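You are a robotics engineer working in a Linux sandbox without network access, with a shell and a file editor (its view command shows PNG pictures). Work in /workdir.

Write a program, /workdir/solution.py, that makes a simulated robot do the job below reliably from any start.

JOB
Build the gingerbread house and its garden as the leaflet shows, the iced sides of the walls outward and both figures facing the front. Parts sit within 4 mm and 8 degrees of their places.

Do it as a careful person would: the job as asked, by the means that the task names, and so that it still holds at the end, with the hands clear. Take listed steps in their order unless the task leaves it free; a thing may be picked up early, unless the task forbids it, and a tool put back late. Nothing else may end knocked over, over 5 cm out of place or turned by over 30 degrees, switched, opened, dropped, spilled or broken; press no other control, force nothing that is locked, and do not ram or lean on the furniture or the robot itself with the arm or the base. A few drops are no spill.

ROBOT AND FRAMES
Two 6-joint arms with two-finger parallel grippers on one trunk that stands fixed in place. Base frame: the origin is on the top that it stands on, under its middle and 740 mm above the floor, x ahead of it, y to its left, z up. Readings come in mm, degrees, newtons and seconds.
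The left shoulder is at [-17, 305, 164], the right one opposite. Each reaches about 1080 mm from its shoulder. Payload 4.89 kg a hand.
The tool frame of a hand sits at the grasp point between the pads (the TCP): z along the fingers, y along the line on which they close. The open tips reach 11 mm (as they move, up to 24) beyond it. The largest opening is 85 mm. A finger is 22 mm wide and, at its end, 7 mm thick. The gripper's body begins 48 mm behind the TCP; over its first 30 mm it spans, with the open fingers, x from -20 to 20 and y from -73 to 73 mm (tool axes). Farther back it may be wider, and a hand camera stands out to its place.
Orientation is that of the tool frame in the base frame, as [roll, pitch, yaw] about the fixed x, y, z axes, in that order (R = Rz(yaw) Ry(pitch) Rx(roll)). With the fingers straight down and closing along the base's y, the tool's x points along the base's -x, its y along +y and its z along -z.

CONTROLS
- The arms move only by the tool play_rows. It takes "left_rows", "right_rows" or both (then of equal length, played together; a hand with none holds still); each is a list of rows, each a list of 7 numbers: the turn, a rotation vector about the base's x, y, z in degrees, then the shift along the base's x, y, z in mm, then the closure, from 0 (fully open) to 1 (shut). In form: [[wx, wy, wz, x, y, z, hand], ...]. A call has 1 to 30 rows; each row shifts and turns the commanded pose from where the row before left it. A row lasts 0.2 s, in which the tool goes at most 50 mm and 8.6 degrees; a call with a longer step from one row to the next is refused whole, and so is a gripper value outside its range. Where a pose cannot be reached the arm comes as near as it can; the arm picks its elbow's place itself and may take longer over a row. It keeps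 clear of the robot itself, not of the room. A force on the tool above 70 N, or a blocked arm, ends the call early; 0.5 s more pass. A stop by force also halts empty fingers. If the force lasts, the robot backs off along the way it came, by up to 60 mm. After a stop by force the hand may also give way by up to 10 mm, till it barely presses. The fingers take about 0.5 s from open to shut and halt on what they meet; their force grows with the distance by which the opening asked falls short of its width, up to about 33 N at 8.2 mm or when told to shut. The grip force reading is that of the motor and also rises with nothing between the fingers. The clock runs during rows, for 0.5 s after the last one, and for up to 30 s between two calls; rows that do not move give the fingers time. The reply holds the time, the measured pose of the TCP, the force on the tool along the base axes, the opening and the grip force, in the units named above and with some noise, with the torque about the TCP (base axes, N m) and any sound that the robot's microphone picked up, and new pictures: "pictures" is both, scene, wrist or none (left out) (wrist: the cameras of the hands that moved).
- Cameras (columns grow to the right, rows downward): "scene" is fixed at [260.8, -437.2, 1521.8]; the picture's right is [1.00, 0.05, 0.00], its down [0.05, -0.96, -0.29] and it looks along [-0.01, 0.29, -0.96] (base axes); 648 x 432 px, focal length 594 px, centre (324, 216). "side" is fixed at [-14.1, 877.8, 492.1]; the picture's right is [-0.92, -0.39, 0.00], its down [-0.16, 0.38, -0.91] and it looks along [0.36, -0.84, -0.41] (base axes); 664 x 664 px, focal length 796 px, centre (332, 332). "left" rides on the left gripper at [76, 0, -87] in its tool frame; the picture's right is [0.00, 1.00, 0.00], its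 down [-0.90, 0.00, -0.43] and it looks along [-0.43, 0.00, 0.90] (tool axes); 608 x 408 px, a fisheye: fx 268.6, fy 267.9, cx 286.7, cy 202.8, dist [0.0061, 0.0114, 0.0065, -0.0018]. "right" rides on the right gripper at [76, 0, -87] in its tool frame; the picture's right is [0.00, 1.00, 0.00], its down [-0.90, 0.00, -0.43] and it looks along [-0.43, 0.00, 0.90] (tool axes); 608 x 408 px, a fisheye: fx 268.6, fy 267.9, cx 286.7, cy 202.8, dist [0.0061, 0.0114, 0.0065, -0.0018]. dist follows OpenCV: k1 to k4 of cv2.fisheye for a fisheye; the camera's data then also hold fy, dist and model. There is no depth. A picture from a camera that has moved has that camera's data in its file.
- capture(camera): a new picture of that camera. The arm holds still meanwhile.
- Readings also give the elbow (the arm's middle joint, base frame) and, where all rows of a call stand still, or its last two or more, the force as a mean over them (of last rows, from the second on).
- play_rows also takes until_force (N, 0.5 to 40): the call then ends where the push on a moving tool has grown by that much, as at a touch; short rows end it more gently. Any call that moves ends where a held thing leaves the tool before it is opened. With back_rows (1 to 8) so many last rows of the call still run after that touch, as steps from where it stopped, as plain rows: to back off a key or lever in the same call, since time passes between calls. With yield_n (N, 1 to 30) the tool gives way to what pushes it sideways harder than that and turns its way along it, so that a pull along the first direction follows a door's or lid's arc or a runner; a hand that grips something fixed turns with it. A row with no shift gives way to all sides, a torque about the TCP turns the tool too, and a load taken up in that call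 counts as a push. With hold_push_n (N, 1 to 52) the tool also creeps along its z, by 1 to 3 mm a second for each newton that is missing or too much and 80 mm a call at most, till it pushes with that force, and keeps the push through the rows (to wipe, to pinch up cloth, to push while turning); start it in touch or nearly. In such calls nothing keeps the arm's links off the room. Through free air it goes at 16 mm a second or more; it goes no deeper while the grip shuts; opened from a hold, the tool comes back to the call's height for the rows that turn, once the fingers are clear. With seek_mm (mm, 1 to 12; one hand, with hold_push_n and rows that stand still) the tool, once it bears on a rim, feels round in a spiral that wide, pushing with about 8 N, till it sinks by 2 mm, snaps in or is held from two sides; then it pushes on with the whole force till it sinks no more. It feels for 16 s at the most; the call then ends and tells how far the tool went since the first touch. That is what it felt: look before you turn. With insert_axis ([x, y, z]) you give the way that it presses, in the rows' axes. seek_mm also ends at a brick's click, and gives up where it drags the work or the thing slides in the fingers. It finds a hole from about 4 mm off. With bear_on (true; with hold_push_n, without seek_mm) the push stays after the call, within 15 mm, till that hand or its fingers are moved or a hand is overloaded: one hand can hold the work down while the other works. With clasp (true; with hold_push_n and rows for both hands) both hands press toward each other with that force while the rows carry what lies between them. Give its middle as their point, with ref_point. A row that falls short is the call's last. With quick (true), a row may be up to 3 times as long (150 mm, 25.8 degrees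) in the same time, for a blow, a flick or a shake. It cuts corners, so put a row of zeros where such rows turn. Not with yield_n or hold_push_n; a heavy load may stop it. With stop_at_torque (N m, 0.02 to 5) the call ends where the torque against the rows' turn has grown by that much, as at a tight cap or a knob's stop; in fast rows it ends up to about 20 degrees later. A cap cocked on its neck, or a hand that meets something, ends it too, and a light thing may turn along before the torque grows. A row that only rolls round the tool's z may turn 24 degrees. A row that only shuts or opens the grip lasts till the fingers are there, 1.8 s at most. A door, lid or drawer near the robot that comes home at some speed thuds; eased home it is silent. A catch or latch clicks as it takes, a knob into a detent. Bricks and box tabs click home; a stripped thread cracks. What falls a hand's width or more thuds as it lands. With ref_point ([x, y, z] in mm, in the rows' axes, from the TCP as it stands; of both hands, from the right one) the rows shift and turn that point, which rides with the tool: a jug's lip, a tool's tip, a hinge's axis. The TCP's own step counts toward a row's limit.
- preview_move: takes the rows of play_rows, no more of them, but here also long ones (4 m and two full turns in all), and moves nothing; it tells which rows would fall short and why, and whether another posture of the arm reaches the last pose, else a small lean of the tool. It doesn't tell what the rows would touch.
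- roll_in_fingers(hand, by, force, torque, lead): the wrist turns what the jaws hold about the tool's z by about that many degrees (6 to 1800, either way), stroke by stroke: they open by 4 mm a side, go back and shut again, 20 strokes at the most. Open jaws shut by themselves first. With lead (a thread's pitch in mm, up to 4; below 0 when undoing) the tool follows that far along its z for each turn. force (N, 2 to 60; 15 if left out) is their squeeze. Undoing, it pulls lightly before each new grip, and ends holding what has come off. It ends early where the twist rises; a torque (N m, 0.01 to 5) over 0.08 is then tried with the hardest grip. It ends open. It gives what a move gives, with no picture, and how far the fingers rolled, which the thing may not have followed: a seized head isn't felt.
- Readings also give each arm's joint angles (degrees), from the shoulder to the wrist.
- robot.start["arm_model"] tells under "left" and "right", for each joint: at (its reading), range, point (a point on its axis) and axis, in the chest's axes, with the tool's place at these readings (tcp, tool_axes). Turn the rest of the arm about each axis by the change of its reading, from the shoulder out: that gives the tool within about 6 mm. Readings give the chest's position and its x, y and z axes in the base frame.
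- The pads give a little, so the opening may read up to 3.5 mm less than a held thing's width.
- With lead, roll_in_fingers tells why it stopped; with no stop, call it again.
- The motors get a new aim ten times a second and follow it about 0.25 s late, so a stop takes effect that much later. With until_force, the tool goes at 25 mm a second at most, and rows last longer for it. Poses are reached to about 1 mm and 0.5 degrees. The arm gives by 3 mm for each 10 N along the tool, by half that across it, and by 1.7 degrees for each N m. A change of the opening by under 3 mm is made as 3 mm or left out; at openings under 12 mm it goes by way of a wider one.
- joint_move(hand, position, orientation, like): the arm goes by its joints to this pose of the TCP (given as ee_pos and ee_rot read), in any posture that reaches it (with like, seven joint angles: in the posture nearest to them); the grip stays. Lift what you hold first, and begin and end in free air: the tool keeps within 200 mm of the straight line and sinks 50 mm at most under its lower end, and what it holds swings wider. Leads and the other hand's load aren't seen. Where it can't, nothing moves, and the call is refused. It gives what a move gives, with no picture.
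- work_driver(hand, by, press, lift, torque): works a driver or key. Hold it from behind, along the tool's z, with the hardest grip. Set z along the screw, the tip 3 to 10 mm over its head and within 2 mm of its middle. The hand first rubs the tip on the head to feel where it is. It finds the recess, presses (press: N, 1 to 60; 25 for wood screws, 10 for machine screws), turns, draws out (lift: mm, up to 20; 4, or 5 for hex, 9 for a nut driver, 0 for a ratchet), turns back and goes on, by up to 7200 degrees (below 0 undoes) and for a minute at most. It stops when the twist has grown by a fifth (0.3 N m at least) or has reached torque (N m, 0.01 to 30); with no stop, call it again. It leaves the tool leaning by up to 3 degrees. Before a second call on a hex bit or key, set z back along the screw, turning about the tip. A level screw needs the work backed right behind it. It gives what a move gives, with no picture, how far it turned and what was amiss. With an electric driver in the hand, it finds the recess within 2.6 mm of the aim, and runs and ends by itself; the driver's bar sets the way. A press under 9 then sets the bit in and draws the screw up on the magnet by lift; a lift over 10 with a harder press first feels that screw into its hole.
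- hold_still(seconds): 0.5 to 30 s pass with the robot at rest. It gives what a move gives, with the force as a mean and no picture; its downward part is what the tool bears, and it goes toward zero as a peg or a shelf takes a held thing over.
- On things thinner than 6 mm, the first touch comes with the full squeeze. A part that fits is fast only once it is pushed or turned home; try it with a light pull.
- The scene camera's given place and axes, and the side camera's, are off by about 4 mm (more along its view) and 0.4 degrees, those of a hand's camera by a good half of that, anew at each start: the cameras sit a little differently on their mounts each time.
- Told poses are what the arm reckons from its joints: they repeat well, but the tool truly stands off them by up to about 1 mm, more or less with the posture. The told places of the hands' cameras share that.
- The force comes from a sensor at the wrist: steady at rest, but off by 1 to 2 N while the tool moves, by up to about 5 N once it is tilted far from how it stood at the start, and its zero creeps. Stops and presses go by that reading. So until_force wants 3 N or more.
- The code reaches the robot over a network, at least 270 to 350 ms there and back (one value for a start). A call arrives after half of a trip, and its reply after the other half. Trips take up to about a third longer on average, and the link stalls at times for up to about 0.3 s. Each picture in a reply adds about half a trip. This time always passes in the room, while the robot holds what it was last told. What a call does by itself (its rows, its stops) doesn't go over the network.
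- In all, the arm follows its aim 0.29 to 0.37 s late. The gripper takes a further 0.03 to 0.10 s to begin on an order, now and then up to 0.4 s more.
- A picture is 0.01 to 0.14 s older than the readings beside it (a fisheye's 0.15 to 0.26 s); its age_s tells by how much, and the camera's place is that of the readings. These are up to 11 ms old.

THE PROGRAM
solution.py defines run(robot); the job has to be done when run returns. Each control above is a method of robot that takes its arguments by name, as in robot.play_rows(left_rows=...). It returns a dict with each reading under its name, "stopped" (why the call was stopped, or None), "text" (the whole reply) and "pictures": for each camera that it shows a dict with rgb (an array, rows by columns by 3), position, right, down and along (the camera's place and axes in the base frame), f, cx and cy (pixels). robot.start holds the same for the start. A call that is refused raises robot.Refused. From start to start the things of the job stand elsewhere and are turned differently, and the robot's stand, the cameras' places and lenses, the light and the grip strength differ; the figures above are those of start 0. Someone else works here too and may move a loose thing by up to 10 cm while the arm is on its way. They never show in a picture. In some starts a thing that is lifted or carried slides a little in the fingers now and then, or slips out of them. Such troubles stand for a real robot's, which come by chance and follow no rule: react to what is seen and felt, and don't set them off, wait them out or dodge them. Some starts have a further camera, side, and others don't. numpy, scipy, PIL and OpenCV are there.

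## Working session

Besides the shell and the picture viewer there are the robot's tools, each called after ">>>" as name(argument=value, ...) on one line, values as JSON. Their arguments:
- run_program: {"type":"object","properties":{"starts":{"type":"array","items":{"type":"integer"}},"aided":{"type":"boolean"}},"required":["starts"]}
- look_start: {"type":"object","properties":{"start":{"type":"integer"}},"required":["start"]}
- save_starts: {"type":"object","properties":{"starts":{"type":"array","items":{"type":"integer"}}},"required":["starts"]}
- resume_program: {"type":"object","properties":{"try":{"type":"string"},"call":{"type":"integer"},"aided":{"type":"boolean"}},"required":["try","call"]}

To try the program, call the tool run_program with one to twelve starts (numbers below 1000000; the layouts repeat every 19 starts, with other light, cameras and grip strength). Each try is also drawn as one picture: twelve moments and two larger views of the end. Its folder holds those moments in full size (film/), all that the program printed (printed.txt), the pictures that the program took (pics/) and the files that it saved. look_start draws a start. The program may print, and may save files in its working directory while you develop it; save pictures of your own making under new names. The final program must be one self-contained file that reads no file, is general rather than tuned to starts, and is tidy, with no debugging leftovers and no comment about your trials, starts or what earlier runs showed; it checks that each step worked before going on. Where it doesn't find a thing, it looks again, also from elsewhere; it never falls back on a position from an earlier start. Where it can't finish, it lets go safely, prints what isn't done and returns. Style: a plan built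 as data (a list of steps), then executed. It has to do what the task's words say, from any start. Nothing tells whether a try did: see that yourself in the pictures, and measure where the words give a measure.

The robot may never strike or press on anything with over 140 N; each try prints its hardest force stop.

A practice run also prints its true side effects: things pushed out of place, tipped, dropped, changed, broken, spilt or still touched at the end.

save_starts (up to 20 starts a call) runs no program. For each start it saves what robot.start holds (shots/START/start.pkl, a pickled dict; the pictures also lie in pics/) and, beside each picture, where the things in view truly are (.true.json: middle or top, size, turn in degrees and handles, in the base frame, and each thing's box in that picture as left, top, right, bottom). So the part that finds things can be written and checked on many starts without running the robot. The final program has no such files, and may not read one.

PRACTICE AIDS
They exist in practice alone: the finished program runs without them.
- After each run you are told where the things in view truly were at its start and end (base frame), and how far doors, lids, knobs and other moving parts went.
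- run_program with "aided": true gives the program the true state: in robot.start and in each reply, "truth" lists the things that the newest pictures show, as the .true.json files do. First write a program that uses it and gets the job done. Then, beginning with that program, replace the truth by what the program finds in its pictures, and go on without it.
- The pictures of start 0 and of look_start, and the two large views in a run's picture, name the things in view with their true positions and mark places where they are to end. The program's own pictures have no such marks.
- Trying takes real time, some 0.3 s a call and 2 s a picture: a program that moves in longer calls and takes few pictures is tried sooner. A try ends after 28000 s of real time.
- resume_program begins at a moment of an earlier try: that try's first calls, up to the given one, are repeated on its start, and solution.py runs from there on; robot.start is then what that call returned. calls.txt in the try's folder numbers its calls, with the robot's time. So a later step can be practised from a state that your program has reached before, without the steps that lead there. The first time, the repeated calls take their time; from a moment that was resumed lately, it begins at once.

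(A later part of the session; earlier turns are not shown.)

```bash
cd /workdir; cat src/70_work.py
```

```text
# ----------------------------------------------------------------------------
# The work: choosing a grasp, picking a part up and setting it down
# ----------------------------------------------------------------------------

FAR, NEAR = 90.0, 36.0  # how far before a grasp the hand stops to look
LIFT, HOVER, RETREAT = 35.0, 22.0, 45.0
LEAST_ROOM = 0.8
STEEPEST = 78.0  # the greatest tilt of a hand
SHUT = 13.0  # the opening of fingers that press on something
TRIES = 20  # for each step of the plan
SEATINGS = 7  # how often a lollipop is put into its socket to get it straight
CROWDED = 90.0  # how near a loose part has to be to keep the fingers from another
TOLERANCES = (2.2, 3), (2.6, 4.5), (3, 6)  # how near a part has to get to each pose of its way, push after push
STEM_LEAD = 1.5  # by how much the direction of a stem has to score over any other
LEAN = 1.8  # how far aside a lollipop's ball is let go
CREEP = (0.25, 0.6, 0.25, 0.6, 0.2, 0.6)  # the share of a grip's slide that needs no strong evidence

Picks = collections.namedtuple("Picks", "arm part grip holds costs")
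Pick = collections.namedtuple("Pick", "arm part grip hold cost")


def approach_stroke(tools):
    """The poses that a hand passes on its way to a grasp, as a stack of stacks."""
    return np.array([backed(tools, distance) for distance in (0, 12, NEAR, FAR)])


def lift_stroke(tools):
    return np.array([raised(tools, height) for height in (0, 15, LIFT)])


def place_stroke(way, holds):
    """The same for setting down along a way. `holds` are tool poses in the part's frame."""
    tools = [point @ holds for point in way]
    midway = straight(way[-2], way[-1], [0.5])[0] @ holds
    return np.array([*tools[::-1], midway, raised(tools[0], HOVER), *(backed(tools[-1], d) for d in (15, RETREAT))])


def turns_of(kind):
    return kind.shape.symmetries[::len(kind.shape.symmetries) // 24 or 1]


class Planner(Scene):
    """Works out from the model which step is next, and by which arm, grip and detour it can be taken."""

    def __init__(self, robot):
        super().__init__(robot)
        self.tries, self.releases = collections.Counter(), collections.Counter()

    def holder_of(self, step):
        """The part that sits in the step's place, if one does.

        A lollipop that leans far is set anew, but only a few times."""
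        for part in self.bodies:
            if part.kind is step.kind and all(part is not arm.load for arm in self.arms):
                angle = 8 if not step.socket else 6.3 if self.releases[step] < SEATINGS else 12
                if part.shape.alike(part.world, self.board.world @ step.place, 3.5, angle):
                    return part
        return None

    def pending(self):
        return [step for step in PLAN if not self.holder_of(step)]

    def spares(self, kind):
        """The parts of a kind that are still to be built in. One that lies on the board has to go first."""
        built = [self.holder_of(step) for step in PLAN]
        parts = [part for part in self.bodies if part.kind is kind and part not in built]
        middles = {part: apply(inv(self.board.world) @ part.world, part.shape.middle) for part in parts}
        return [part for part in parts if (np.abs(middles[part]) < self.board.shape.high)[:2].all()] or parts

    def stroke_costs(self, arm, stroke, opening, ignore=()):
        """How much each of the strokes is disliked for its tilt and for want of room; infinite where it won't do.

        Once the part is in hand, it may use up some of the reserves that were planned for it."""
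        reserve, least = (JOINT_RESERVE / 2, 0) if arm.load else (JOINT_RESERVE, LEAST_ROOM)
        joints = joints_at(arm.side, stroke, reserve).reshape(len(stroke), -1, 6)
        smooth = (np.abs(joints - joints[0]).max((0, 2)) < 60) & (tilt_of(stroke[0]) < STEEPEST - 2 * least)
        room, beside = np.where(smooth, np.inf, -np.inf), np.full((len(PARKS), len(smooth)), np.inf)
        for stage in joints:
            hopeful = np.flatnonzero(room > least)
            for batch in np.array_split(hopeful, len(hopeful) // 200 + 1) if len(hopeful) else ():
                room[batch] = np.minimum(room[batch], arm.room(stage[batch], opening, ignore, alone=True))
                parked = [arm.room_to_other(stage[batch], park) for park in PARKS]
                beside[:, batch] = np.minimum(beside[:, batch], parked)
        room = np.minimum(room, beside.max(0) - 4)
        cost = (tilt_of(stroke[0]) / 45) ** 2 + 3 / np.clip(room, LEAST_ROOM, 8)
        return np.where(room > least, cost + norm(stroke[0, :, :2, 3] - SHOULDER[:2] * [1, arm.side]) / 600, np.inf)

    def place_costs(self, arm, step, part, grip, holds):
        """The same for the step, for each hold and each of the like ways to turn the part."""
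        stroke = place_stroke(self.board.world @ step.way, (turns_of(step.kind) @ holds[:, None]).reshape(-1, 4, 4))
        return self.stroke_costs(arm, stroke, grip.opening, [part]).reshape(len(holds), -1)

    def load_costs(self, arm, step):
        return self.place_costs(arm, step, arm.load, arm.grip, arm.hold[None])[0]

    def picks_of(self, part, shuffle=0.0, last_resorts=()):
        """All the ways to pick the part up."""
        found = []
        for arm, grip in itertools.product(self.arms, [*part.kind.grips, *last_resorts]):
            holds, costs = grip.holds_for(part.world)
            for stroke, opening, ignore in ((approach_stroke, grip.opening, []), (lift_stroke, grip.width, [part])):
                if len(holds):
                    costs = costs + self.stroke_costs(arm, stroke(part.world @ holds), opening, ignore) / 2
                    holds, costs = holds[costs < np.inf], costs[costs < np.inf]
            if len(holds):
                found.append(Picks(arm, part, grip, holds, costs + self.random.uniform(0, shuffle, len(costs))))
        return found

    def picks_at(self, part, world):
        """The same, if the part were in this pose."""
        before = part.local, part.parent
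        part.put(world)
        picks = self.picks_of(part)
        part.local, part.parent = before
        return picks

    def best_pick(self, step, picks):
        """Of these picks the one that suits the step best, or None."""
        place, options = self.board.world @ step.place, []
        for arm, part, grip, holds, costs in picks:
            likely = np.argsort(costs + (tilt_of(place @ holds) / 45) ** 2)[:600 // len(turns_of(step.kind))]
            costs = costs[likely] + self.place_costs(arm, step, part, grip, holds[likely]).min(1)
            costs += norm(part.world[:3, 3] - place[:3, 3]) / 200
            if costs.min() < np.inf:
                options.append(Pick(arm, part, grip, holds[likely[costs.argmin()]], costs.min()))
        return min(options, key=lambda pick: pick.cost, default=None)

    def stopovers(self, part, shunned=()):
        """Steps that put the part down in a rack or on the table, where it doesn't crowd the `shunned` parts."""
        def nearest(places, others, needed):
            balls = carried(np.array(places), part.kind.shape.balls)
            apart = room_among(balls, shunned, False, 2 * CROWDED) > CROWDED + 10
            places = np.array(places)[apart & (room_among(balls, others, table=False) > needed)]
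            return inv(self.board.world) @ places[np.argsort(norm(places[:, :3, 3] - part.world[:3, 3]))[:14]]

        others, steps = [other for other in self.bodies if other is not part], []
        racks = [tray.world @ pose(side * x, y, TRAY_TOP, yaw=yaw) for side, tray in self.trays.items()
                 for x, y, _ in RACKS.values() for yaw in (0, 180)]
        for stand in part.kind.stands:
            places = nearest([rack @ stand for rack in racks], [other for other in others if other.kind], 6)
            steps += [Step("rack", part.kind, place, (raised(place, 16), raised(place, -0.5))) for place in places]
        for rest in part.kind.rests[:-1] or part.kind.rests:
            spots = self.random.uniform([200, -520, 0], [600, 660, 360], (150, 3))
            places = nearest([pose(x, y, yaw=yaw) @ rest for x, y, yaw in spots], others, 28)
            steps += [Step("table", part.kind, place, (raised(place, 16), raised(place, 1))) for place in places]
        return steps

    def detour(self, step, part, picks):
        """A stopover from which the part gets to its place, straight or by way of a second one, and the pick for it."""
        stopovers = self.stopovers(part)
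        onward = functools.cache(lambda stopover: self.picks_at(part, self.board.world @ stopover.place))
        last = functools.cache(lambda stopover: self.best_pick(step, onward(stopover)))
        firsts = [(first, pick) for first in stopovers if (pick := self.best_pick(first, picks))]
        firsts.sort(key=lambda option: option[1].cost)
        options = list(itertools.islice((option for option in firsts if last(option[0])), 6))
        if options:
            return min(options, key=lambda option: option[1].cost + last(option[0]).cost)
        return next(((first, pick) for first, pick in firsts
                     if any(last(second) and self.best_pick(second, onward(first)) for second in stopovers)), None)

    def clearing(self, step, part):
        """A stopover for a loose part that keeps the fingers from this one, and the pick for it."""
        built, balls = [self.holder_of(step) for step in PLAN], carried(part.world[None], part.shape.balls)
        rooms = {other: room_among(balls, [other], False, CROWDED)[0] for other in self.bodies
                 if other.kind and other is not part and other not in built}
        near = sorted((other for other in rooms if rooms[other] < CROWDED), key=rooms.get)
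        self.bodies[:] = [body for body in self.bodies if body not in near]
        picks = self.picks_of(part) if near else []
        helps = picks and (self.best_pick(step, picks) or self.detour(step, part, picks))
        self.bodies += near
        for other in near if helps else ():
            picks = self.picks_of(other)
            for stopover in self.stopovers(other, [part]) if picks else ():
                if stopover.name == "rack" and (pick := self.best_pick(stopover, picks)):
                    return stopover, pick
        return None

    def choose(self, step, shuffle):
        """The step to take, and the pick for it: this one, or else one that makes a part handier.

        Failing both, the pick is any that gets a part out of its tight spot, or None."""
        picks = {part: self.picks_of(part, shuffle) for part in self.spares(step.kind)}
        if not picks:
            raise Setback(f"no {step.kind.name} is to be found")
        if pick := self.best_pick(step, sum(picks.values(), [])):
            return step, pick
        for part in picks:
            if option := self.detour(step, part, picks[part]) or self.clearing(step, part):
                return option
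        picks = [found for part in picks for found in self.picks_of(part, shuffle, part.kind.last_resorts)]
        options = [Pick(arm, part, grip, holds[costs.argmin()], costs.min()) for arm, part, grip, holds, costs in picks]
        return step, min(options, key=lambda pick: pick.cost, default=None)

    def dragging(self, part):
        """How a part that can't be grasped is best drawn aside: the arm, its pose at the touch, and the shift."""
        middle, others = apply(part.world, part.shape.middle), [body for body in self.bodies if body is not part]
        balls = carried(raised(part.world, 2)[None], part.shape.balls)[0]
        least = min(room_among(balls[None], others, False)[0], 2) - 2.5
        options = []
        for _ in range(200):
            arm, shift = self.random.choice(self.arms), np.r_[self.random.uniform(-50, 50, 2), 0]
            spot = self.random.normal(middle, [10, 10, 0]) + 100 * UP
            depth = part.shape.cast(apply(inv(part.world), spot), -part.world[2:3, :3])[0][0]
            lean = pose(yaw=self.random.uniform(0, 360)) @ pose(pitch=self.random.uniform(-25, 25))
            touch = backed(shifted(lean @ FINGERS_DOWN, spot - min(depth, 200) * UP), finger_reach(SHUT))
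            sweep = np.linspace(0, shift, 8)
            stroke = np.array([[raised(touch, FAR)], *([shifted(touch, way)] for way in sweep)])
            swept = balls + np.c_[sweep, np.zeros(8)][:, None]
            if (len(options) < 12 and room_among(swept, others, False).min() > least
                    and self.stroke_costs(arm, stroke, SHUT, [part])[0] < np.inf):
                count = sum(len(found.holds) for found in self.picks_at(part, shifted(part.world, shift)))
                options.append((min(count, 30) + norm(shift) / 10, arm, touch, shift))
        if not options:
            raise Setback(f"there is no way to take hold of the {part.name}")
        return max(options, key=lambda option: option[0])[1:]


class Builder(Planner):
    """Takes the steps and checks each of them."""

    fumbles = 0  # how often the part in hand could not be set down

    def grasp(self, arm, part, grip, hold):
        goal = part.world @ hold
        arm.claim(np.concatenate([approach_stroke(goal), lift_stroke(goal)]))
        arm.travel(backed(goal, FAR))
        arm.open_to(grip.opening)
        self.unsure.add(part)
        views = []
        for _ in range(2):
            views.append(arm.look())
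            before, local = part.world, part.local
            if not self.measure(views, {**self.ground_near(part), part: part.kind.play})[part].good:
                part.local = local
                raise Setback(f"the {part.name} is not where it was")
            goal = shifted(goal, (part.world - before)[:3, 3]) if grip.ball else part.world @ hold
            if arm.room(joints_at(arm.side, goal), alone=True)[0] < -1:
                raise Setback(f"there is no room to grasp the {part.name}")
            arm.move(backed(goal, NEAR))
        if arm.feel([goal]):
            raise Setback(f"the fingers met something on their way to the {part.name}")
        arm.take(part, grip, inv(part.world) @ goal)
        self.unsure.remove(part)
        self.fumbles = 0

    def neighbours(self, part):
        return [other for other in family_of(self.board, self.bodies)[1:]
                if other is not part and norm(other.world[:3, 3] - part.world[:3, 3]) < 130]

    def check_ground(self, part, views):
        grounds = self.ground_near(part)
        matches = self.measure(views, grounds, self.neighbours(part), (9, 6, 4, 2.5, 1.5))
        for ground in grounds:
            if matches[ground].missing and matches[ground].expected > 300:
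                raise Setback(f"the {ground.name} is not where it was")

    def check_load(self, arm, views, doubt):
        """Measures how the held part sits in the fingers and over the board; in `doubt`, it may have slid far."""
        part, seat, held = arm.load, arm.seat, arm.seat.local
        self.check_ground(part, views)
        if arm.grip.ball:
            fit(views, self.bodies, [part], {seat: (0.6, 0.4, 0.6, 0.2, 0.2, 0.2)})
            return
        match = settle(views, self.bodies, part, seat, [(held, 0)], np.multiply(arm.grip.slide, CREEP))
        if doubt or not match.good:
            crept = seat.local
            slid = settle(views, self.bodies, part, seat, arm.slides(held), arm.grip.slide)
            surprise = min(2 * sum(gap(crept, seat.local)), 0.12 * match.expected, 20)
            match, seat.local = (slid, seat.local) if slid.score > match.score + surprise else (match, crept)
        if match.missing:
            seat.local = held
            raise Setback(f"the {part.name} does not sit in the fingers as it did")

    def check_stem(self, arm, views):
        """Measures where a held lollipop's stem points, if the pictures leave no doubt. Returns whether they do."""
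        part, seat, held = arm.load, arm.seat, (arm.load.local, arm.seat.local)
        self.check_ground(part, views)
        for _ in range(2):
            fit(views, self.bodies, [part], {seat: arm.grip.slide}, (9, 5, 2.5, 1.5))
            world, lead = find_stem(views, part.world)
            part.put(world, seat)
        fit(views, self.bodies, [part], {seat: arm.grip.slide}, (4, 2.5, 1.5))
        if lead < STEM_LEAD:
            part.local, seat.local = held
        return lead >= STEM_LEAD

    def size_up(self, arm, step, stroke):
        """Measures the load as it hovers over its place. Returns the arms that have it in view."""
        part = arm.load
        passed = [part.world] if arm.grip.ball else self.board.world @ step.way[-2:]
        points = np.concatenate([apply(T, part.shape.outline) for T in passed])
        views = [arm.look()]
        views += self.watch(arm.other, points, views, stroke)
        if not arm.grip.ball:
            self.check_load(arm, views, True)
            return [arm, arm.other][:len(views)]
        for _ in range(3 if step.socket else 1):
            views += self.watch(arm.other, points, views, stroke)
            if self.check_stem(arm, views) or not step.socket:
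                return [arm, arm.other][:len(views)]
        raise Setback(f"it is not plain where the stem of the {part.name} points")

    def ease_off(self, arm, place):
        """Lays a lollipop's stem against the wall of its socket and frees the ball by and by, lest it topple."""
        aside = LEAN * unit(np.cross(arm.tool[:3, 1], UP)) + (place - arm.load.world)[:3, 3] * [1, 1, 0]
        arm.feel([raised(arm.tool, 2), raised(shifted(arm.tool, aside), 2), shifted(arm.tool, aside)])
        arm.unload()
        for slack in (0.7, 3.8):
            arm.open_to(arm.grip.width + slack)

    def check_lean(self, part, step, views):
        """Measures how far a lollipop leans in its socket."""
        self.check_ground(part, views)
        part.parent, ring = self.board, [5 * ray_from(azimuth, 0)[:2] for azimuth in range(0, 360, 60)]
        starts = [(leaning(step.place, *offset), 0) for offset in [(0, 0), *ring]]
        match = settle(views, self.bodies, part, part, starts, (2, 2, 0.4, 1, 1, 0))
        part.local = leaning(step.place, *(part.local - step.place)[:2, 3])
        return match

    def check_stance(self, part, views):
        """Measures a built part anew if it proves to lean in its rails."""
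        before = part.local
        starts = [(before, 0), *((before @ pose(roll=roll), 20) for roll in (-5, 5))]
        match = settle(views, self.bodies, part, part, starts, (0.5, 0.5, 0.3, 2, 0.3, 0.5))
        if not match.good or gap(before, part.local)[1] < 3:
            part.local = before

    def check_rest(self, part, step, views):
        """Measures where a part has come to rest, and whether its neighbours still stand as they did."""
        if step.socket:
            matches = {part: self.check_lean(part, step, views)}
        else:
            matches = self.measure(views, {**self.ground_near(part), part: part.kind.play}, self.neighbours(part))
        for other, match in matches.items():
            if other is not part and other.kind is GABLE and match.expected > 60 and not match.good:
                self.check_stance(other, views)
        if matches[part].missing:
            self.bodies.remove(part)
            raise Setback(f"the {part.name} did not stay in its place")

    def release(self, arm, step, place, eyes):
        """Lets the load go, draws the hand back, and looks at the outcome."""
        part = arm.load
        self.ease_off(arm, self.board.world @ place) if step.socket else arm.unload()
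        part.local, part.parent = place, self.board
        self.releases[step] += 1
        arm.open_to(arm.grip.opening)
        arm.move(backed(arm.tool, RETREAT), step=12)
        self.check_rest(part, step, [eye.look() for eye in eyes])

    def set_down(self, arm, step):
        part, costs = arm.load, self.load_costs(arm, step)
        turn = turns_of(step.kind)[costs.argmin()]
        self.fumbles += 1

        def tool_for(point):
            return self.board.world @ point @ turn @ arm.hold

        stroke = place_stroke(self.board.world @ step.way, turn @ arm.hold)
        arm.claim(stroke)
        arm.travel(raised(tool_for(step.way[0]), HOVER * (2 * self.fumbles - 1 if step.socket else 1)))
        eyes = self.size_up(arm, step, stroke)

        for last, point in zip((raised(step.way[0], HOVER), *step.way), step.way):
            for tolerance in TOLERANCES[:1 if step.socket else None]:
                goals = [tool_for(last), tool_for(point)]
                if arm.room(joints_at(arm.side, goals), ignore=[part], alone=True).min() < -1:
                    raise Setback(f"the {part.name} has shifted too far in the fingers")
                touched = arm.feel(goals)
                self.check_load(arm, [eye.look() for eye in eyes], touched)
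                if part.shape.alike(part.world, self.board.world @ point, *tolerance):
                    break
                arm.feel([tool_for(last) @ inv(tool_for(point)) @ arm.tool] if touched else [tool_for(last)], force=8)
            else:
                raise Setback(f"the {part.name} does not go into its place")
        self.release(arm, step, step.place @ turn, eyes)

    def set_upright(self, arm, step):
        """Straightens a part that leans in its rails without taking it out."""
        arm.feel([self.board.world @ step.place @ arm.hold])
        self.release(arm, step, step.place, [arm])

    def let_go(self, arm):
        """Lowers the load onto a free patch of the table, however it is held, and opens the fingers."""
        part, reach = arm.load, 1.5 * arm.load.shape.radius
        spots = self.random.uniform([200, -520, 0], [600, 660, 360], (300, 3))
        lows = np.array([pose(x, y, finger_reach(arm.opening) + 6, yaw=yaw) @ FINGERS_DOWN for x, y, yaw in spots])
        others = [body for body in self.bodies if body is not part]
        room = room_among(carried(lows, np.zeros((1, 4))), others, table=False, enough=reach + 40)
        for low in lows[np.argsort(norm(lows[:, :3, 3] - arm.tool[:3, 3]) / 20 - room)][:40]:
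            joints = joints_at(arm.side, [low, raised(low, 2 * reach), raised(low, 2 * reach + FAR)], JOINT_RESERVE)
            if arm.room(joints, ignore=[part], alone=True).min() > 0 and (way := arm.route(joints[1])) is not None:
                arm.follow(way)
                arm.feel([low], force=3)
                self.bodies.remove(arm.unload())
                arm.open_to(arm.grip.opening)
                return arm.move(raised(arm.tool, FAR), step=12)
        raise Setback(f"there is no place to put the {part.name} down")

    def lay_aside(self, arm):
        stopovers = self.stopovers(arm.load) if self.fumbles < 4 else []
        costs = [self.load_costs(arm, stopover).min() + 5 * (stopover.name == "table") for stopover in stopovers]
        if min(costs, default=np.inf) == np.inf:
            return self.let_go(arm)
        self.set_down(arm, stopovers[np.argmin(costs)])

    def drag(self, part):
        """Draws a part out of a tight spot, with the fingertips pressed lightly on it."""
        arm, touch, shift = self.dragging(part)
        arm.claim(np.array([touch, shifted(touch, shift)]))
        arm.travel(raised(touch, FAR))
        arm.open_to(SHUT)
        arm.move(raised(touch, 15))
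        self.unsure.add(part)
        if not arm.feel([raised(touch, -15)], force=3):
            raise Setback(f"the {part.name} is not where it was")
        start = arm.tool
        arm.play(straight(start, shifted(start, shift), eased(norm(shift) / 3)), hold_push_n=4)
        part.put(shifted(part.world, (arm.tool - start)[:3, 3] * [1, 1, 0]))
        arm.move(raised(arm.tool, FAR), step=12)

    def carry_out(self, step):
        """Takes the step, or a step toward it."""
        for arm in self.arms:
            if arm.load:
                fitting = arm.load.kind is step.kind and self.fumbles < 3 and self.load_costs(arm, step).min() < np.inf
                return self.set_down(arm, step) if fitting else self.lay_aside(arm)
        for part in self.spares(step.kind):
            if part in self.unsure:
                self.inspect(part)
        if part := self.holder_of(step):
            return part.put(part.world, self.board)
        step, pick = self.choose(step, shuffle=0.4 * self.tries[step])
        if not pick:
            return self.drag(self.spares(step.kind)[0])
        arm, part, grip, hold, _ = pick
        self.grasp(arm, part, grip, hold)
        distance, angle = gap(part.world, self.board.world @ step.place)
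        if step.kind is GABLE and distance < 2.5 and angle < 10:
            return self.set_upright(arm, step)
        arm.move(raised(arm.tool, LIFT), step=12)
        if self.load_costs(arm, step).min() < np.inf:
            self.set_down(arm, step)

    def withdraw(self):
        """Takes the hands out from among the things, as far as the arms reach."""
        for arm in self.arms:
            goals = np.array([(raised if arm.load else backed)(arm.tool, RETREAT * share) for share in (1, 0.5)])
            goals = goals[~np.isnan(joints_at(arm.side, goals)[:, 0])]
            if len(goals) and arm.room(arm.joints)[0] < TRAVEL_ROOM and arm.tool[2, 3] < 200:
                with contextlib.suppress(Setback):
                    arm.feel(goals[:1], force=8)

    def review(self):
        """Looks the whole table over and, once all is built, the lollipops closely, since they may sag."""
        self.withdraw()
        views = self.take_stock()
        if not self.calibrated:
            self.calibrate(views)
        for step in PLAN:
            if step.socket and not self.pending() and (views := self.close_views(self.holder_of(step))):
                self.check_rest(self.holder_of(step), step, views)

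    def build(self):
        """Works through the plan, with a review at the start, after each setback and at the end."""
        for arm in self.arms:
            arm.move(raised(arm.tool, max(380 - arm.tool[2, 3], 0)))
        in_doubt = True
        while (pending := self.pending()) or in_doubt:
            step = pending[0] if pending else PLAN[-1]
            if self.tries[step] == TRIES:
                return
            try:
                if in_doubt:
                    self.review()
                    in_doubt = False
                else:
                    self.carry_out(step)
                    self.tries[step] += 1
                    in_doubt = not self.pending()
            except (Setback, self.robot.Refused) as setback:
                print(f"{step.name}: {setback}")
                self.tries[step] += 1
                in_doubt = True

    def leave(self):
        """Puts down what is still held, and takes the hands well clear."""
        self.withdraw()
        for arm in self.arms:
            with contextlib.suppress(Setback):
                if arm.load:
                    self.let_go(arm)
                arm.park()


def run(robot):
    builder = Builder(robot)
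    for stage in (builder.build, builder.leave):
        try:
            stage()
        except Exception as trouble:  # whatever it is, the hands still have to let go and get clear
            print(f"Stopped: {trouble!r}")
    missing = ", ".join(step.name for step in builder.pending())
    print(f"Not done: {missing}" if missing else "The house and its garden are built.")
```

```bash
cd /workdir; cat dev/lg.py; cat dev/rec.py; cat dev/lib.py; cat dev/sum.py; ls; ls tries 2>/dev/null | tail -30
```

```text
import glob,re,sys
for d in sorted(glob.glob(f'/workdir/runs/{sys.argv[1]}_*')):
    if not glob.glob(d+'/log.txt'): continue
    S={'orange':[], 'purple':[]}; cur=None
    for l in open(d+'/log.txt'):
        m=re.search(r'pick (left|right) ([a-z ]+) \[.*grip (\d) tilt (\d+)',l)
        if m:
            cur=None
            if 'lolli' in m[2]: cur=[f'{m[1][0].upper()}g{m[3]}t{m[4]}']; S[m[2].split()[0]].append(cur)
        if cur is None: continue
        m=re.search(r'grip ([\d.]+) -> ([\d.]+) ([\d.]+)',l)
        if m and float(m[1])<21: cur.append(f'{m[2]}/{m[3]}')
        m=re.search(r'LEAN (\w+) lollipop r ([\d.]+)',l)
        if m and S[m[1]]: S[m[1]][-1].append('r'+m[2])
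        if 'placed table' in l: cur.append('TAB')
        if 'slipped' in l: cur.append('SLIP')
    for k in S: print(d[-2:],k[0],' | '.join(' '.join(c) for c in S[k]))


import pickle, time, traceback
np.set_printoptions(suppress=True, linewidth=200)
LOGF = None
def show6(T):
    return np.r_[T[:3,3],Rotation.from_matrix(T[:3,:3]).as_euler('xyz',degrees=True)].round(1)
def LOG(*a):
    print(f'[{len(REC.log)-1} p{REC.npic} t{REC.now:.0f}]', *a, file=LOGF, flush=True)
class Recorder:
    def __init__(self, robot):
        self._r = robot; self.Refused = robot.Refused; self.start = robot.start; self.log = [('start', {}, self.strip(robot.start))]; self.wall = {}; self.now = 0; self.npic = 0; self.states = []
    def strip(self, r):
        r = dict(r)
        if 'pictures' in r: r['pictures'] = {c: {k: v for k, v in p.items() if k != 'rgb'} for c, p in r['pictures'].items()}
        return r
    def __getattr__(self, name):
        def call(**kw):
            t = time.time(); r = getattr(self._r, name)(**kw); self.log.append((name, kw, self.strip(r)))
            w = self.wall.setdefault(name, [0, 0]); w[0] += 1; w[1] += time.time() - t
            self.now = r.get('time', self.now); self.npic += len(r.get('pictures', {}))
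            h = 'left' if 'left_rows' in kw else 'right'
            if r.get('stopped'): LOG('   stopped:', r['stopped'], r.get(h + '_ft_force'))
            elif 'until_force' in kw: LOG('   felt', r.get(h + '_ft_force'))
            for line in r.get('text', '').splitlines():
                if 'sound' in line.lower() or 'heard' in line.lower(): LOG('   ', line[:200])
            return r
        return call
def snapshot(self):
    return dict(call=len(REC.log) - 1, bodies=[(b.name, b.world.copy(), b.parent.name.replace('seat', 'hand') if b.parent else None) for b in self.bodies],
                mounts={a.name: a.mount.local for a in self.arms}, tools={a.name: a.tool for a in self.arms})
def _wrap(cls, name, after=None, before=None):
    f = getattr(cls, name, None)
    if f is None: return
    def g(self, *a, **k):
        t = time.process_time(); b = before(self, *a, **k) if before else None
        r = f(self, *a, **k)
        if after: after(self, r, b, time.process_time() - t, *a, **k)
        return r
    setattr(cls, name, g)
def _m0(self, views, play, *a, **k): return {b: b.local for b in play}
def _m1(self, r, b, cpu, views, play, *a, **k):
    LOG('   fit', len(views), '; '.join(f'{x.name} {r[x].share:.2f}/{r[x].expected:.0f} {twist_of(inv(b[x]) @ x.local).round(1) if x in b else ""}' for x in r if r[x].expected > 8), f'cpu {cpu:.1f}')
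    REC.states.append(snapshot(self))
_wrap(Scene, 'measure', _m1, _m0)
def _s1(self, r, b, cpu, *a, **k):
    LOG('survey lost', [x.name for x in r], f'cpu {cpu:.0f}'); REC.states.append(snapshot(self))
    for x in self.bodies:
        if not x.parent: LOG('      ', x.name, show6(x.world))
_wrap(Scene, 'survey', _s1)
_wrap(Scene, 'calibrate', lambda self, r, b, cpu, *a: LOG('mounts', [twist_of(inv(CAMERA_MOUNT) @ x.mount.local).round(2) for x in self.arms], 'board', show6(self.board.world)))
_wrap(Builder, 'carry_out', None, lambda self, step, *a: LOG('STEP', step.name, self.tries[step]))
_wrap(Builder, 'grasp', None, lambda self, arm, part, grip, hold: LOG('  pick', arm.name, part.name, show6(part.world), 'grip', [*part.kind.grips,*part.kind.last_resorts].index(grip), 'tilt %.0f' % tilt_of(part.world @ hold), 'tool in part', show6(hold)))
def _d1(self, r, part, cpu, arm, step):
    off = min((twist_of(inv(step.place @ t) @ part.local) for t in part.shape.symmetries), key=lambda w: norm(w[3:]))
    LOG('  placed', step.name, 'off by', off.round(1))
_wrap(Builder, 'set_down', _d1, lambda self, arm, step: arm.load)
_wrap(Arm, 'open_to', lambda self, r, b, cpu, opening: self.force > 0.5 and LOG('   grip', round(opening, 2), '->', self.opening, self.force))
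def _c1(self, r, b, cpu, arm, views, doubt):
    LOG('   held', 'doubt' if doubt else '', twist_of(inv(b) @ arm.seat.local).round(1), 'w', arm.opening, arm.force, 'on board', show6(inv(self.board.world) @ arm.load.world), f'cpu {cpu:.1f}')
_wrap(Builder, 'check_load', _c1, lambda self, arm, *a: arm.seat.local)
def _cs(self, r, b, cpu, arm, views):
    LOG('   held', 'doubt', '[stem]', r, len(views), 'turned %.1f' % math.degrees(math.acos(min(1, b[:3, 2] @ arm.load.world[:3, 2]))), 'w', arm.opening, arm.force, 'on board', show6(inv(self.board.world) @ arm.load.world), f'cpu {cpu:.1f}')
_wrap(Builder, 'check_stem', _cs, lambda self, arm, *a: arm.load.world)
_wrap(Builder, 'check_lean', lambda self, r, b, cpu, part, step, views: (LOG('  LEAN', part.name, 'r %.1f z %.1f' % (norm((part.local - step.place)[:2, 3]), 0), f'{r.share:.2f}/{r.expected:.0f}', len(views)), REC.states.append(snapshot(self))))
_fs = find_stem
def find_stem(*a):
    r = _fs(*a); LOG('    lead %.1f' % r[1]); return r
_wrap(Scene, 'inspect', lambda self, r, b, cpu, part: LOG('  inspected', part.name, show6(b), '->', show6(part.world), f'cpu {cpu:.0f}'), lambda self, part: part.world)
_wrap(Planner, 'choose', lambda self, r, b, cpu, *a, **k: LOG('  chose', r[0].name, show6(self.board.world @ r[0].place), 'cost %.1f' % (r[1].cost if r[1] else -1), f'cpu {cpu:.0f}'))
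_wrap(Builder, 'check_stance', lambda self, r, b, cpu, part, views: LOG('  STANCE', twist_of(inv(b) @ part.local).round(1)), lambda self, part, views: part.local)
_wrap(Builder, 'set_upright', lambda self, r, part, cpu, arm, step: LOG('  UPRIGHT', twist_of(inv(step.place) @ part.local).round(1)), lambda self, arm, step: arm.load)
_wrap(Builder, 'let_go', None, lambda self, arm: LOG('  let go'))
_wrap(Planner, 'dragging', lambda self, r, b, cpu, part: LOG('  DRAG', r[0].name, show6(r[1]), r[2].round(), f'cpu {cpu:.0f}'))
_wrap(Scene, 'track_down', None, lambda self, views, part: LOG('  TRACK', part.name))
_init = Setback.__init__
def _si(self, *a): _init(self, *a); LOG('SETBACK', *a)
Setback.__init__ = _si
_run = run
def run(robot):
    global REC, LOGF
    LOGF = open('log.txt', 'w'); REC = Recorder(robot); t = time.time()
    try:
        _run(REC)
    except Exception:
        print(traceback.format_exc()[-700:]); LOG(traceback.format_exc())
    finally:
        pickle.dump(REC.log, open('rec.pkl', 'wb')); pickle.dump(REC.states, open('states.pkl', 'wb'))
        LOG('wall %.0f cpu %.0f' % (time.time() - t, time.process_time()), {k: (v[0], round(v[1])) for k, v in REC.wall.items()})
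import sys, json, glob, pickle, os, time
for f in sorted(glob.glob('/workdir/src/*.py')):
    exec(compile(open(f).read(), f, 'exec'))
def loadpic(path):
    d=json.load(open(path[:-4]+'.json')); d['rgb']=cv2.imread(path)[...,::-1].copy(); return d
def pics(run,cam=''):
    return sorted(glob.glob(f'{run}/pics/*{cam}.png'),key=lambda f:(int(os.path.basename(f).split('_')[0]),f))
def save(path,rgb):
    k=min(1,1500/max(rgb.shape)); rgb=cv2.resize(rgb,None,fx=k,fy=k,interpolation=cv2.INTER_AREA) if k<1 else rgb
    cv2.imwrite(path,np.ascontiguousarray(np.clip(rgb,0,255).astype(np.uint8)[...,::-1]))
def grid(ims,n):
    h=max(i.shape[0] for i in ims); w=max(i.shape[1] for i in ims)
    ims=[np.pad(i,((0,h-i.shape[0]),(0,w-i.shape[1]),(0,0))) for i in ims]
    while len(ims)%n: ims.append(np.zeros_like(ims[0]))
    return np.vstack([np.hstack(ims[i:i+n]) for i in range(0,len(ims),n)])
def rect(view,T,x0,x1,y0,y1,res,step=10,plane='xy'):
    u,v=np.meshgrid(np.arange(x0,x1,res),np.arange(y1,y0,-res))
    P=np.stack([u,v,0*u],-1) if plane=='xy' else np.stack([u,0*u,v],-1)
    px=view.project(apply(T,P)).astype(np.float32)
    im=np.clip(cv2.remap(view.rgb,px[...,0],px[...,1],cv2.INTER_CUBIC),0,255).astype(np.uint8)
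    if step:
        for x in range(int(np.ceil(x0/step))*step,int(x1),step):
            a=int(round((x-x0)/res)); cv2.putText(im,str(x),(a-10,12),0,0.33,(0,0,0),1)
            for y in range(int(np.floor(y1/step))*step,int(y0),-step): cv2.circle(im,(a,int(round((y1-y)/res))),1,(255,0,255),-1)
        for y in range(int(np.floor(y1/step))*step,int(y0),-step): cv2.putText(im,str(y),(2,int((y1-y)/res)+4),0,0.33,(0,0,0),1)
    return im
def overlay(view,bodies,show,k=3,crop=True,spacing=3.0,pad=15):
    im=np.clip(cv2.resize(view.rgb,None,fx=k,fy=k,interpolation=cv2.INTER_CUBIC),0,255).astype(np.uint8); allp=[]
    for b in show:
        e=Edges(view,b,bodies,spacing); e.match(1.5); px,_=e.locate(); allp.append(px)
        for p,w,m in zip(px,e.weights,e.misses()):
            q=((p+0.5)*k-0.5)*16
            cv2.circle(im,(int(q[0]),int(q[1])),16,(0,200,0) if w>0 and abs(m)<0.6 else (255,255,0) if w>0 else (255,0,255),-1,cv2.LINE_AA,4)
    allp=np.concatenate(allp)
    if crop and len(allp):
        lo=np.maximum(allp.min(0)-pad,0).astype(int)*k; hi=(allp.max(0)+pad).astype(int)*k; im=im[lo[1]:hi[1],lo[0]:hi[0]]
    return im
def render(view,bodies,s=1):
    h,w=view.rgb.shape[:2]; px=np.stack(np.meshgrid(np.arange(0,w,s),np.arange(0,h,s)),-1).astype(float)
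    return view.draw(bodies,px)[0]
def show6(T): 
    return np.r_[T[:3,3],Rotation.from_matrix(T[:3,:3]).as_euler('xyz',degrees=True)].round(2)
np.set_printoptions(suppress=True,linewidth=200)
def recorded(run):
    """the log of a run, with the pictures put back"""
    log=pickle.load(open(run+'/rec.pkl','rb'))
    for name,kw,r in log[1:]:
        pass
    files=[f for f in pics(run)][len(log[0][2]['pictures']):]; k=0
    for name,kw,r in log[1:]:
        for c,p in r.get('pictures',{}).items():
            assert c in files[k],(c,files[k]); p['file']=files[k]; k+=1
    return log
def withrgb(p): return {**p,'rgb':cv2.imread(p['file'])[...,::-1].copy()}
class _R: pass
def views_of(run,mounts=None):
    log=recorded(run); rb=_R(); rb.start=log[0][2]; L,R=Arm(rb,'left',[]),Arm(rb,'right',[]); L.other,R.other=R,L; A={'left':L,'right':R}; V=[]
    for i,(name,kw,r) in enumerate(log[1:],1):
        if name=='capture':
            a=A[kw['camera']]; v=View(withrgb(r['pictures'][a.name]),a.hand,a.mount,np.concatenate([a.balls(),a.other.balls(),MAST])); v.call=i; V.append(v)
        for a in A.values():
            if a.name+'_ee_pos' in r and a.name+'_rows' in kw: a.read(r)
    return V,A,log
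def survey_run(s): return glob.glob(f'/workdir/runs/00[45]_start{s}')[0]
def fixed_view(p,balls=None):
    u,_,vt=np.linalg.svd(np.array([p['right'],p['down'],p['along']]).T); T=np.eye(4); T[:3,:3]=u@vt; T[:3,3]=p['position']
    return View(p,Body('h',None,T),Body('m',None,np.eye(4)),MAST if balls is None else balls)
def shape_fit(P,make,items,names,reach=2.0,iters=3,extra=None,sigma=1.0):
    """items: (view, body, bodies, make-args)"""
    extra=extra or {}
    for it in range(iters+1):
        cache={}
        for v,b,bodies,arg in items:
            if arg not in cache:
                S=make(P,*arg); shape=Shape(S)
                cache[arg]=shape,np.array([(np.concatenate([t.points[s.edges[:,:2]] for s,t in zip(S,make({**P,n:P[n]+0.01},*arg))])-shape.ends)/0.01 for n in names])
            b.shape=cache[arg][0]
        if it==iters: break
        col={b:len(names)+6*i for i,b in enumerate(extra)}; N=len(names)+6*len(extra); Js=[];rs=[];ws=[]
        for v,b,bodies,arg in items:
            D=cache[arg][1]; e=Edges(v,b,bodies,3.0); e.match(reach); sl=e.slopes()
            d=D[:,e.edge,0]*(1-e.fraction[:,None])+D[:,e.edge,1]*e.fraction[:,None]
            J=np.zeros((len(e.points),N)); J[:,:len(names)]=np.einsum('pnk,nk->np',d,sl[0][1][:,:3])
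            for l,j in sl:
                if l in col: J[:,col[l]:col[l]+6]+=j
            Js.append(J);rs.append(e.misses());ws.append(e.weights)
        J=np.concatenate(Js);r=np.concatenate(rs);w=np.concatenate(ws); x=np.zeros(N)
        sp=np.maximum(np.concatenate([np.ones(len(names))*sigma,*extra.values()]),1e-4)
        for sc in (reach*.8,reach*.5,0.7,0.7):
            ww=w/(1+((r+J@x)/sc)**2)**2
            x=np.linalg.solve(J.T@(J*ww[:,None])+np.diag(sp**-2.),-J.T@(ww*r))
        for i,n in enumerate(names): P[n]+=x[i]
        for b in extra: b.local=b.local@twisted(x[col[b]:col[b]+6])
    print('fit',len(r),(w>0).mean().round(2),np.median(np.abs((r+J@x)[w>0])).round(3),{k:round(float(P[k]),1) for k in names})
def run3_views(idx):
    run='/workdir/runs/003_start17'; log=json.load(open(run+'/log.json')); P=pics(run)[4:]
    M={'left':Body('m',None,CAMERA_MOUNT@pose(2.08,.27,-3,-.14,0,-.14)),'right':Body('m',None,CAMERA_MOUNT@pose(1.87,1.14,3.09,-.11,-.09,.13))}
    def tool(i,h):
        k=h[0].upper(); T=np.eye(4);T[:3,3]=log[i][k][0];T[:3,:3]=log[i][k][1];return T
    V=[]
    for i in idx:
        balls=np.concatenate([carried(tool(i,h)[None],hand_balls(log[i][h[0].upper()][2]))[0] for h in M]); h=log[i]['cam']
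        V.append(View(loadpic(P[i]),Body('h',None,tool(i,h)),M[h],balls))
    return V
SHAPES=None
def state_bodies(st):
    global SHAPES
    if SHAPES is None:
        SHAPES={k.name:k for k in globals().values() if isinstance(k,Kind)}; SHAPES['board']=board_shape(); SHAPES['leaflet']=leaflet_shape(); SHAPES[1]=tray_shape(1); SHAPES[-1]=tray_shape(-1)
    B=[]; nt=0
    for n,T,par in st['bodies']:
        if n=='tray': s=SHAPES[(-1,1)[nt]]; nt+=1
        else: s=SHAPES[n]
        b=Body(n,s.shape,T,None,s) if isinstance(s,Kind) else Body(n,s,T); b.par=par; B.append(b)
    return B
class Run:
    def __init__(s,name):
        s.dir=glob.glob(f'/workdir/runs/{name}')[0]; s.log=recorded(s.dir); s.states=pickle.load(open(s.dir+'/states.pkl','rb'))
    def state(s,call): return next((st for st in s.states if st['call']>=call),s.states[-1])
    def arms(s,call):
        rb=_R(); rb.start=s.log[0][2]; L,R=Arm(rb,'left',[]),Arm(rb,'right',[]); L.other,R.other=R,L; A={'left':L,'right':R}
        for name,kw,r in s.log[1:call+1]:
            for a in A.values():
                if a.name+'_ee_pos' in r and a.name+'_rows' in kw: a.read(r)
        return A
    def view(s,call):
        name,kw,r=s.log[call]; assert name=='capture',name; A=s.arms(call); a=A[kw['camera']]; st=s.state(call); a.mount.local=st['mounts'][a.name]
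        for x in A.values():
            if gap(x.tool,st['tools'][x.name])[0]<3: x.hand.local=st['tools'][x.name]
        return View(withrgb(r['pictures'][a.name]),a.hand,a.mount,np.concatenate([a.balls(),a.other.balls(),MAST]))
    def show(s,call,names,k=3,pad=15,near=None):
        v=s.view(call); B=state_bodies(s.state(call)); bd=next(b for b in B if b.name=='board')
        sel=[b for b in B if any(n in b.name for n in names) and (b.par in('hand','board') or b.name=='board' or near=='all')]
        return overlay(v,B,sel,k=k,pad=pad)
    def calls(s,a,b):
        for i in range(a,b+1):
            name,kw,r=s.log[i]
            if name=='capture': print(i,'capture',kw['camera'],r['pictures'][kw['camera']]['file'][-14:]); continue
            for h in('left','right'):
                if h+'_rows' in kw: print(i,h,len(kw[h+'_rows']),'t',r['time'],r[h+'_ee_pos'],r[h+'_ee_rot'],'w',r[h+'_grip_width'],'F',r[h+'_ft_force'],{k:v for k,v in kw.items() if 'rows' not in k} or '',(r['stopped'] or '')[:30])
def row_tools(T,rows):
    out=[]; T=T.copy()
    for row in rows:
        T=T.copy(); T[:3,:3]=Rotation.from_rotvec(row[:3],degrees=True).as_matrix()@T[:3,:3]; T[:3,3]+=row[3:6]; out.append(T)
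    return np.array(out)
def best_faces(runs,name,side=-1,n=4,pars=('hand','board','tray',None),axis=1):
    """views that show a part's face best: (quality, run, call, index of body)"""
    out=[]
    for R in runs:
        for c,(nm,kw,r) in enumerate(R.log):
            if nm!='capture': continue
            st=R.state(c)
            if st['call']-c>3 or st['call']<c: continue
            p=r['pictures'][kw['camera']]; eye=np.array(p['position'])
            for k,(bn,T,par) in enumerate(st['bodies']):
                if bn==name and par in pars:
                    d=eye-apply(T,[0,0,30] if axis==1 else [0,0,0]); 
                    if unit(-d)@p['along']>0.8: out.append((side*unit(d)@T[:3,axis]/norm(d)**2*1e4,R,c,k))
    return sorted(out,key=lambda o:-o[0])[:n]
def items_for(runs,name,limit={},pars=('board','tray'),dist=270,nominal=True,every=1,play=(0.6,0.3,0.2,0.3,0.1,0.3)):
    items=[]; extra={}
    for R in runs:
        shared={}
        for c,(nm,kw,r) in enumerate(R.log):
            if nm!='capture' or c>limit.get(R.dir.split('/')[-1],1e9): continue
            st=R.state(c)
            if st['call']-c>3 or st['call']<c: continue
            p=r['pictures'][kw['camera']]; eye=np.array(p['position']); v=None
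            for k,(bn,T,par) in enumerate(st['bodies']):
                d=apply(T,[0,0,20])-eye
                if bn==name and par in pars and norm(d)<dist and unit(d)@p['along']>0.6:
                    if v is None:
                        v=R.view(c); B=state_bodies(st); G=[b for b in B if b.name in('board','tray') and norm(b.world[:2,3]-T[:2,3])<200]
                        if G: fit([v],B,G,{v.hand:HAND_SLOP})
                    b=B[k]
                    if par=='board':
                        bd=next(x for x in B if x.name=='board'); s=min((s for s in PLAN if s.kind.name==name),key=lambda s:norm((bd.world@s.place)[:3,3]-T[:3,3]))
                        if nominal: b.local=bd.world@s.place
                    items.append((v,b,B,())); extra[b]=play
    items=items[::every]
    return items,{it[1]:extra[it[1]] for it in items}
import glob,re,sys
# one line a run: what took more than one go
for d in sorted(glob.glob(f'/workdir/runs/{sys.argv[1]}*')):
    out=[]; steps={}; cur=None
    for l in open(d+'/log.txt'):
        c=re.match(r'\[(\d+)',l)
        if m:=re.search(r'STEP (.*) (\d+)$',l): cur=steps.setdefault(m[1],[f'@{c[1]}'])
        elif cur is None: continue
        elif m:=re.search(r'pick (left|right) ([a-z ]+) \[.*grip (\d) tilt (\d+)',l): cur.append(f'{m[1][0].upper()}g{m[3]}t{m[4]}')
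        elif m:=re.search(r'placed (rack|table)',l): cur.append(m[1])
        elif m:=re.search(r'LEAN (\w).* r (\S+) z',l): cur.append(f'{m[1]}{m[2]}')
        elif m:=re.search(r'SETBACK (.*)',l): cur.append('!'+' '.join(m[1].split()[-3:]))
        elif 'let go' in l: cur.append('letgo')
    print(d[-11:],' | '.join(k.replace(' tree half','').replace(' lollipop','')+' '+' '.join(v) for k,v in steps.items() if len(v)>2))
__pycache__
dev
pics
runs
shots
solution.py
src
start0
tmp
```

```bash
cd /workdir; export OMP_NUM_THREADS=1; python dev/lg.py 028; python dev/lg.py 027; grep -n "closure_for" -A6 src/40_robot.py; grep -n "BALL_RADIUS\b" src/20_kit.py | head -3
```

```text
81 o Lg1t40 20.0/0.8 20.0/1.6 20.0/2.6 r1.8 r3.6
81 p Rg2t49 21.6/3.6 r5.4 | Rg0t10 20.4/0.8 20.0/1.7 19.2/1.6 18.8/1.8 18.8/2.7 r2.9 | Lg0t0 19.2/1.4 19.2/2.2 r1.7 r1.8
82 o Lg0t10 20.4/2.6 r2.3
82 p Rg1t60 20.4/1.0 19.9/2.4 r5.1 | Rg0t0 20.4/2.2 r2.7
83 o Lg2t48 20.3/2.0 r2.0
83 p Rg3t0 20.8/2.4 TAB | Rg1t30 20.0/1.3 20.0/2.0 r1.4
84 o Lg1t50 20.4/2.8 r4.4 | Lg0t0 20.4/1.2 19.6/8.6 r5.1 | Lg0t0 20.4/1.3 20.4/3.1 r1.8 r1.7 r1.4
84 p Rg3t31 20.9/4.4 r4.2 r5.1 | Lg0t0 20.4/2.3 r1.5 r1.6
85 o Lg1t50 20.3/1.3 19.9/3.0 r2.0
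85 p Rg1t30 19.9/1.4 19.9/3.0 r2.2
86 o Lg2t36 21.1/2.7 TAB | Lg1t50 20.3/0.7 20.0/1.4 20.0/1.7 19.5/3.5 r3.6 | Lg0t10 20.3/1.9 20.3/1.9 20.3/4.1 r3.8 r4.1 r4.4
86 p Rg3t48 21.1/2.3 r4.3 r5.1 | Rg0t0 20.8/0.8 20.3/1.3 20.3/3.5 r2.9 r3.5
87 o Lg0t0 20.4/1.9 20.4/2.8 r1.7
87 p Lg2t26 21.1/4.2 TAB | Lg1t40 20.4/1.6 20.0/2.9 r4.8 | Rg0t0 20.4/1.2 20.4/2.1 r3.0
88 o Lg2t26 21.2/4.4 r3.0 | Lg0t0 20.5/1.1 20.5/2.7 r4.4 r4.2
88 p Rg1t50 20.5/1.8 20.5/3.3 r5.3 | Rg0t0 20.0/2.5 r0.6 r0.8
89 o Lg2t49 21.2/4.3 TAB | Lg1t40 20.4/2.5 r2.2
89 p Rg1t50 21.2/3.0 r3.0
90 o Lg0t10 20.4/2.5 r1.8 r5.4 | Lg0t0 20.0/1.8 20.0/2.7 r3.7 r3.6
90 p Rg0t0 20.4/2.0 r3.6 | Lg0t0 20.4/1.3 20.0/2.3 r5.1 | Lg0t10 20.4/2.1 r5.2 | Lg0t0 20.7/1.1 20.4/1.9 18.1/1.6 18.1/2.3 r5.1 | Lg0t0 18.5/1.5 18.5/1.1 17.0/2.6 r2.1 r3.5
91 o Lg2t48 21.3/2.7 r4.0 | Lg0t0 20.0/0.8 20.0/1.6 20.0/2.4 r5.1 | Lg0t0 20.0/1.4 20.0/1.7 19.5/2.5 r3.5 r3.1
91 p Rg1t40 20.8/2.4 r5.3 | Lg0t0 20.0/0.9 20.0/2.0 r2.0 r1.8
94 o Lg1t50 20.4/2.5 r4.6 | Lg0t0 20.0/1.8 18.9/1.6 18.9/3.1 r3.1
94 p Rg1t20 20.4/1.8 20.0/2.5 TAB | Rg1t50 20.0/0.9 20.0/1.8 20.0/3.4 r2.3
69 o Lg2t26 21.3/3.9 r4.6 | Lg0t10 20.5/1.3 20.5/1.9 20.0/5.3 r4.8 | Lg0t0 20.5/1.3 19.7/2.2 r4.9 | Lg0t0 20.0/1.5 19.7/1.8 19.7/2.8 r5.5 | Lg0t10 19.7/0.8 19.7/2.4 r1.3
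69 p Rg1t50 20.5/0.9 19.7/2.0 r2.5
70 o Lg2t37 21.2/4.0 TAB | Lg1t30 20.5/0.9 20.5/2.6 r5.2 | Lg0t0 20.2/1.7 20.2/2.1 r2.1 | Lg0t10 19.4/1.9 19.4/2.4 r1.1 r0.7
70 p Rg1t60 20.9/2.2 r5.4 | Rg0t0 20.5/1.8 20.5/2.3 r2.2 r2.9
71 o Lg0t10 20.0/1.4 20.0/2.4 r1.6
71 p Rg0t0 20.0/0.8 20.0/1.7 18.8/1.0 18.8/2.2 r5.5 | Lg0t10 19.6/1.4 19.6/2.1 r2.6
72 o Lg2t48 21.3/2.5 r3.8 | Lg0t0 20.3/1.5 20.3/2.3 r1.3 r1.5
72 p Rg1t50 21.3/2.8 r5.1 | Lg0t0 20.3/2.1 r2.4 r4.3
73 o Lg0t10 20.1/0.8 20.1/2.5 r0.8
73 p Lg1t40 20.5/2.0 r2.4
74 o Lg1t60 20.8/3.0 r4.0 | Lg0t0 20.8/1.5 19.2/0.7 18.8/1.4 18.8/3.0 r5.4 | Lg0t0 19.9/1.6 19.9/2.7 r1.6 r1.8
74 p Rg0t0 19.9/1.0 19.9/2.6 r1.9 r4.0
75 o Lg2t37 21.5/3.1 r3.4
75 p Lg2t24 | Lg0t0 20.0/0.6 20.0/2.4 TAB | Rg1t30 | Rg1t30 20.0/1.9 20.0/2.5 r2.2
76 o Lg1t50 20.4/1.2 20.0/0.8 19.6/1.9 19.6/4.1 r4.0 | Lg0t10 20.0/1.0 20.0/1.1 19.6/2.4 r2.3 r2.0
76 p Rg2t49 21.2/4.3 r2.2 r3.5
77 o Lg2t49 21.1/3.1 TAB | Lg1t40 20.4/1.4 20.0/2.9 r2.6
77 p Lg1t30 19.2/1.2 19.2/2.5 r3.5
78 o Lg0t10 20.3/2.3 r3.4
78 p Rg2t48 21.4/4.5 r0.8
79 o Lg1t30 19.9/2.5 r5.1 | Lg0t0 19.9/2.2 r4.0 | Lg0t0 20.4/2.6 r3.7 r4.4 r5.3 | Lg0t0 20.4/1.4 19.9/2.8 r4.4 r4.2
79 p Lg1t20 20.4/2.9 r4.1 r5.0 | Lg0t0 20.8/2.2 r2.6 r4.0
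80 o Rg1t50 20.8/2.7 r2.9 | Lg0t10 20.5/0.6 20.5/1.8 20.5/2.1 r5.3 | Lg0t0 20.8/2.0 r3.6 r4.2 r5.5 | Lg0t0 20.8/2.5 r2.6 r1.7
80 p Rg1t40 20.5/1.9 20.0/2.5 r2.7 r5.4 | Lg0t0 20.5/1.1 18.5/1.0 18.5/1.3 18.5/2.7 r1.4 r1.7
87:def closure_for(opening):
88-    return float(np.interp(opening, [0, 8.9, 25.1, 42.4, 85.2], [1, 0.9, 0.7, 0.5, 0]))
89-
90-
91-@functools.lru_cache(maxsize=32)
92-def hand_balls(opening):
93-    """The gripper and its camera in the tool frame."""
10:BALL_RADIUS = 10.5
115:    return Shape([lathe(arc(0, 0, BALL_RADIUS + 0.1, -80, 80, 9), colour),
```

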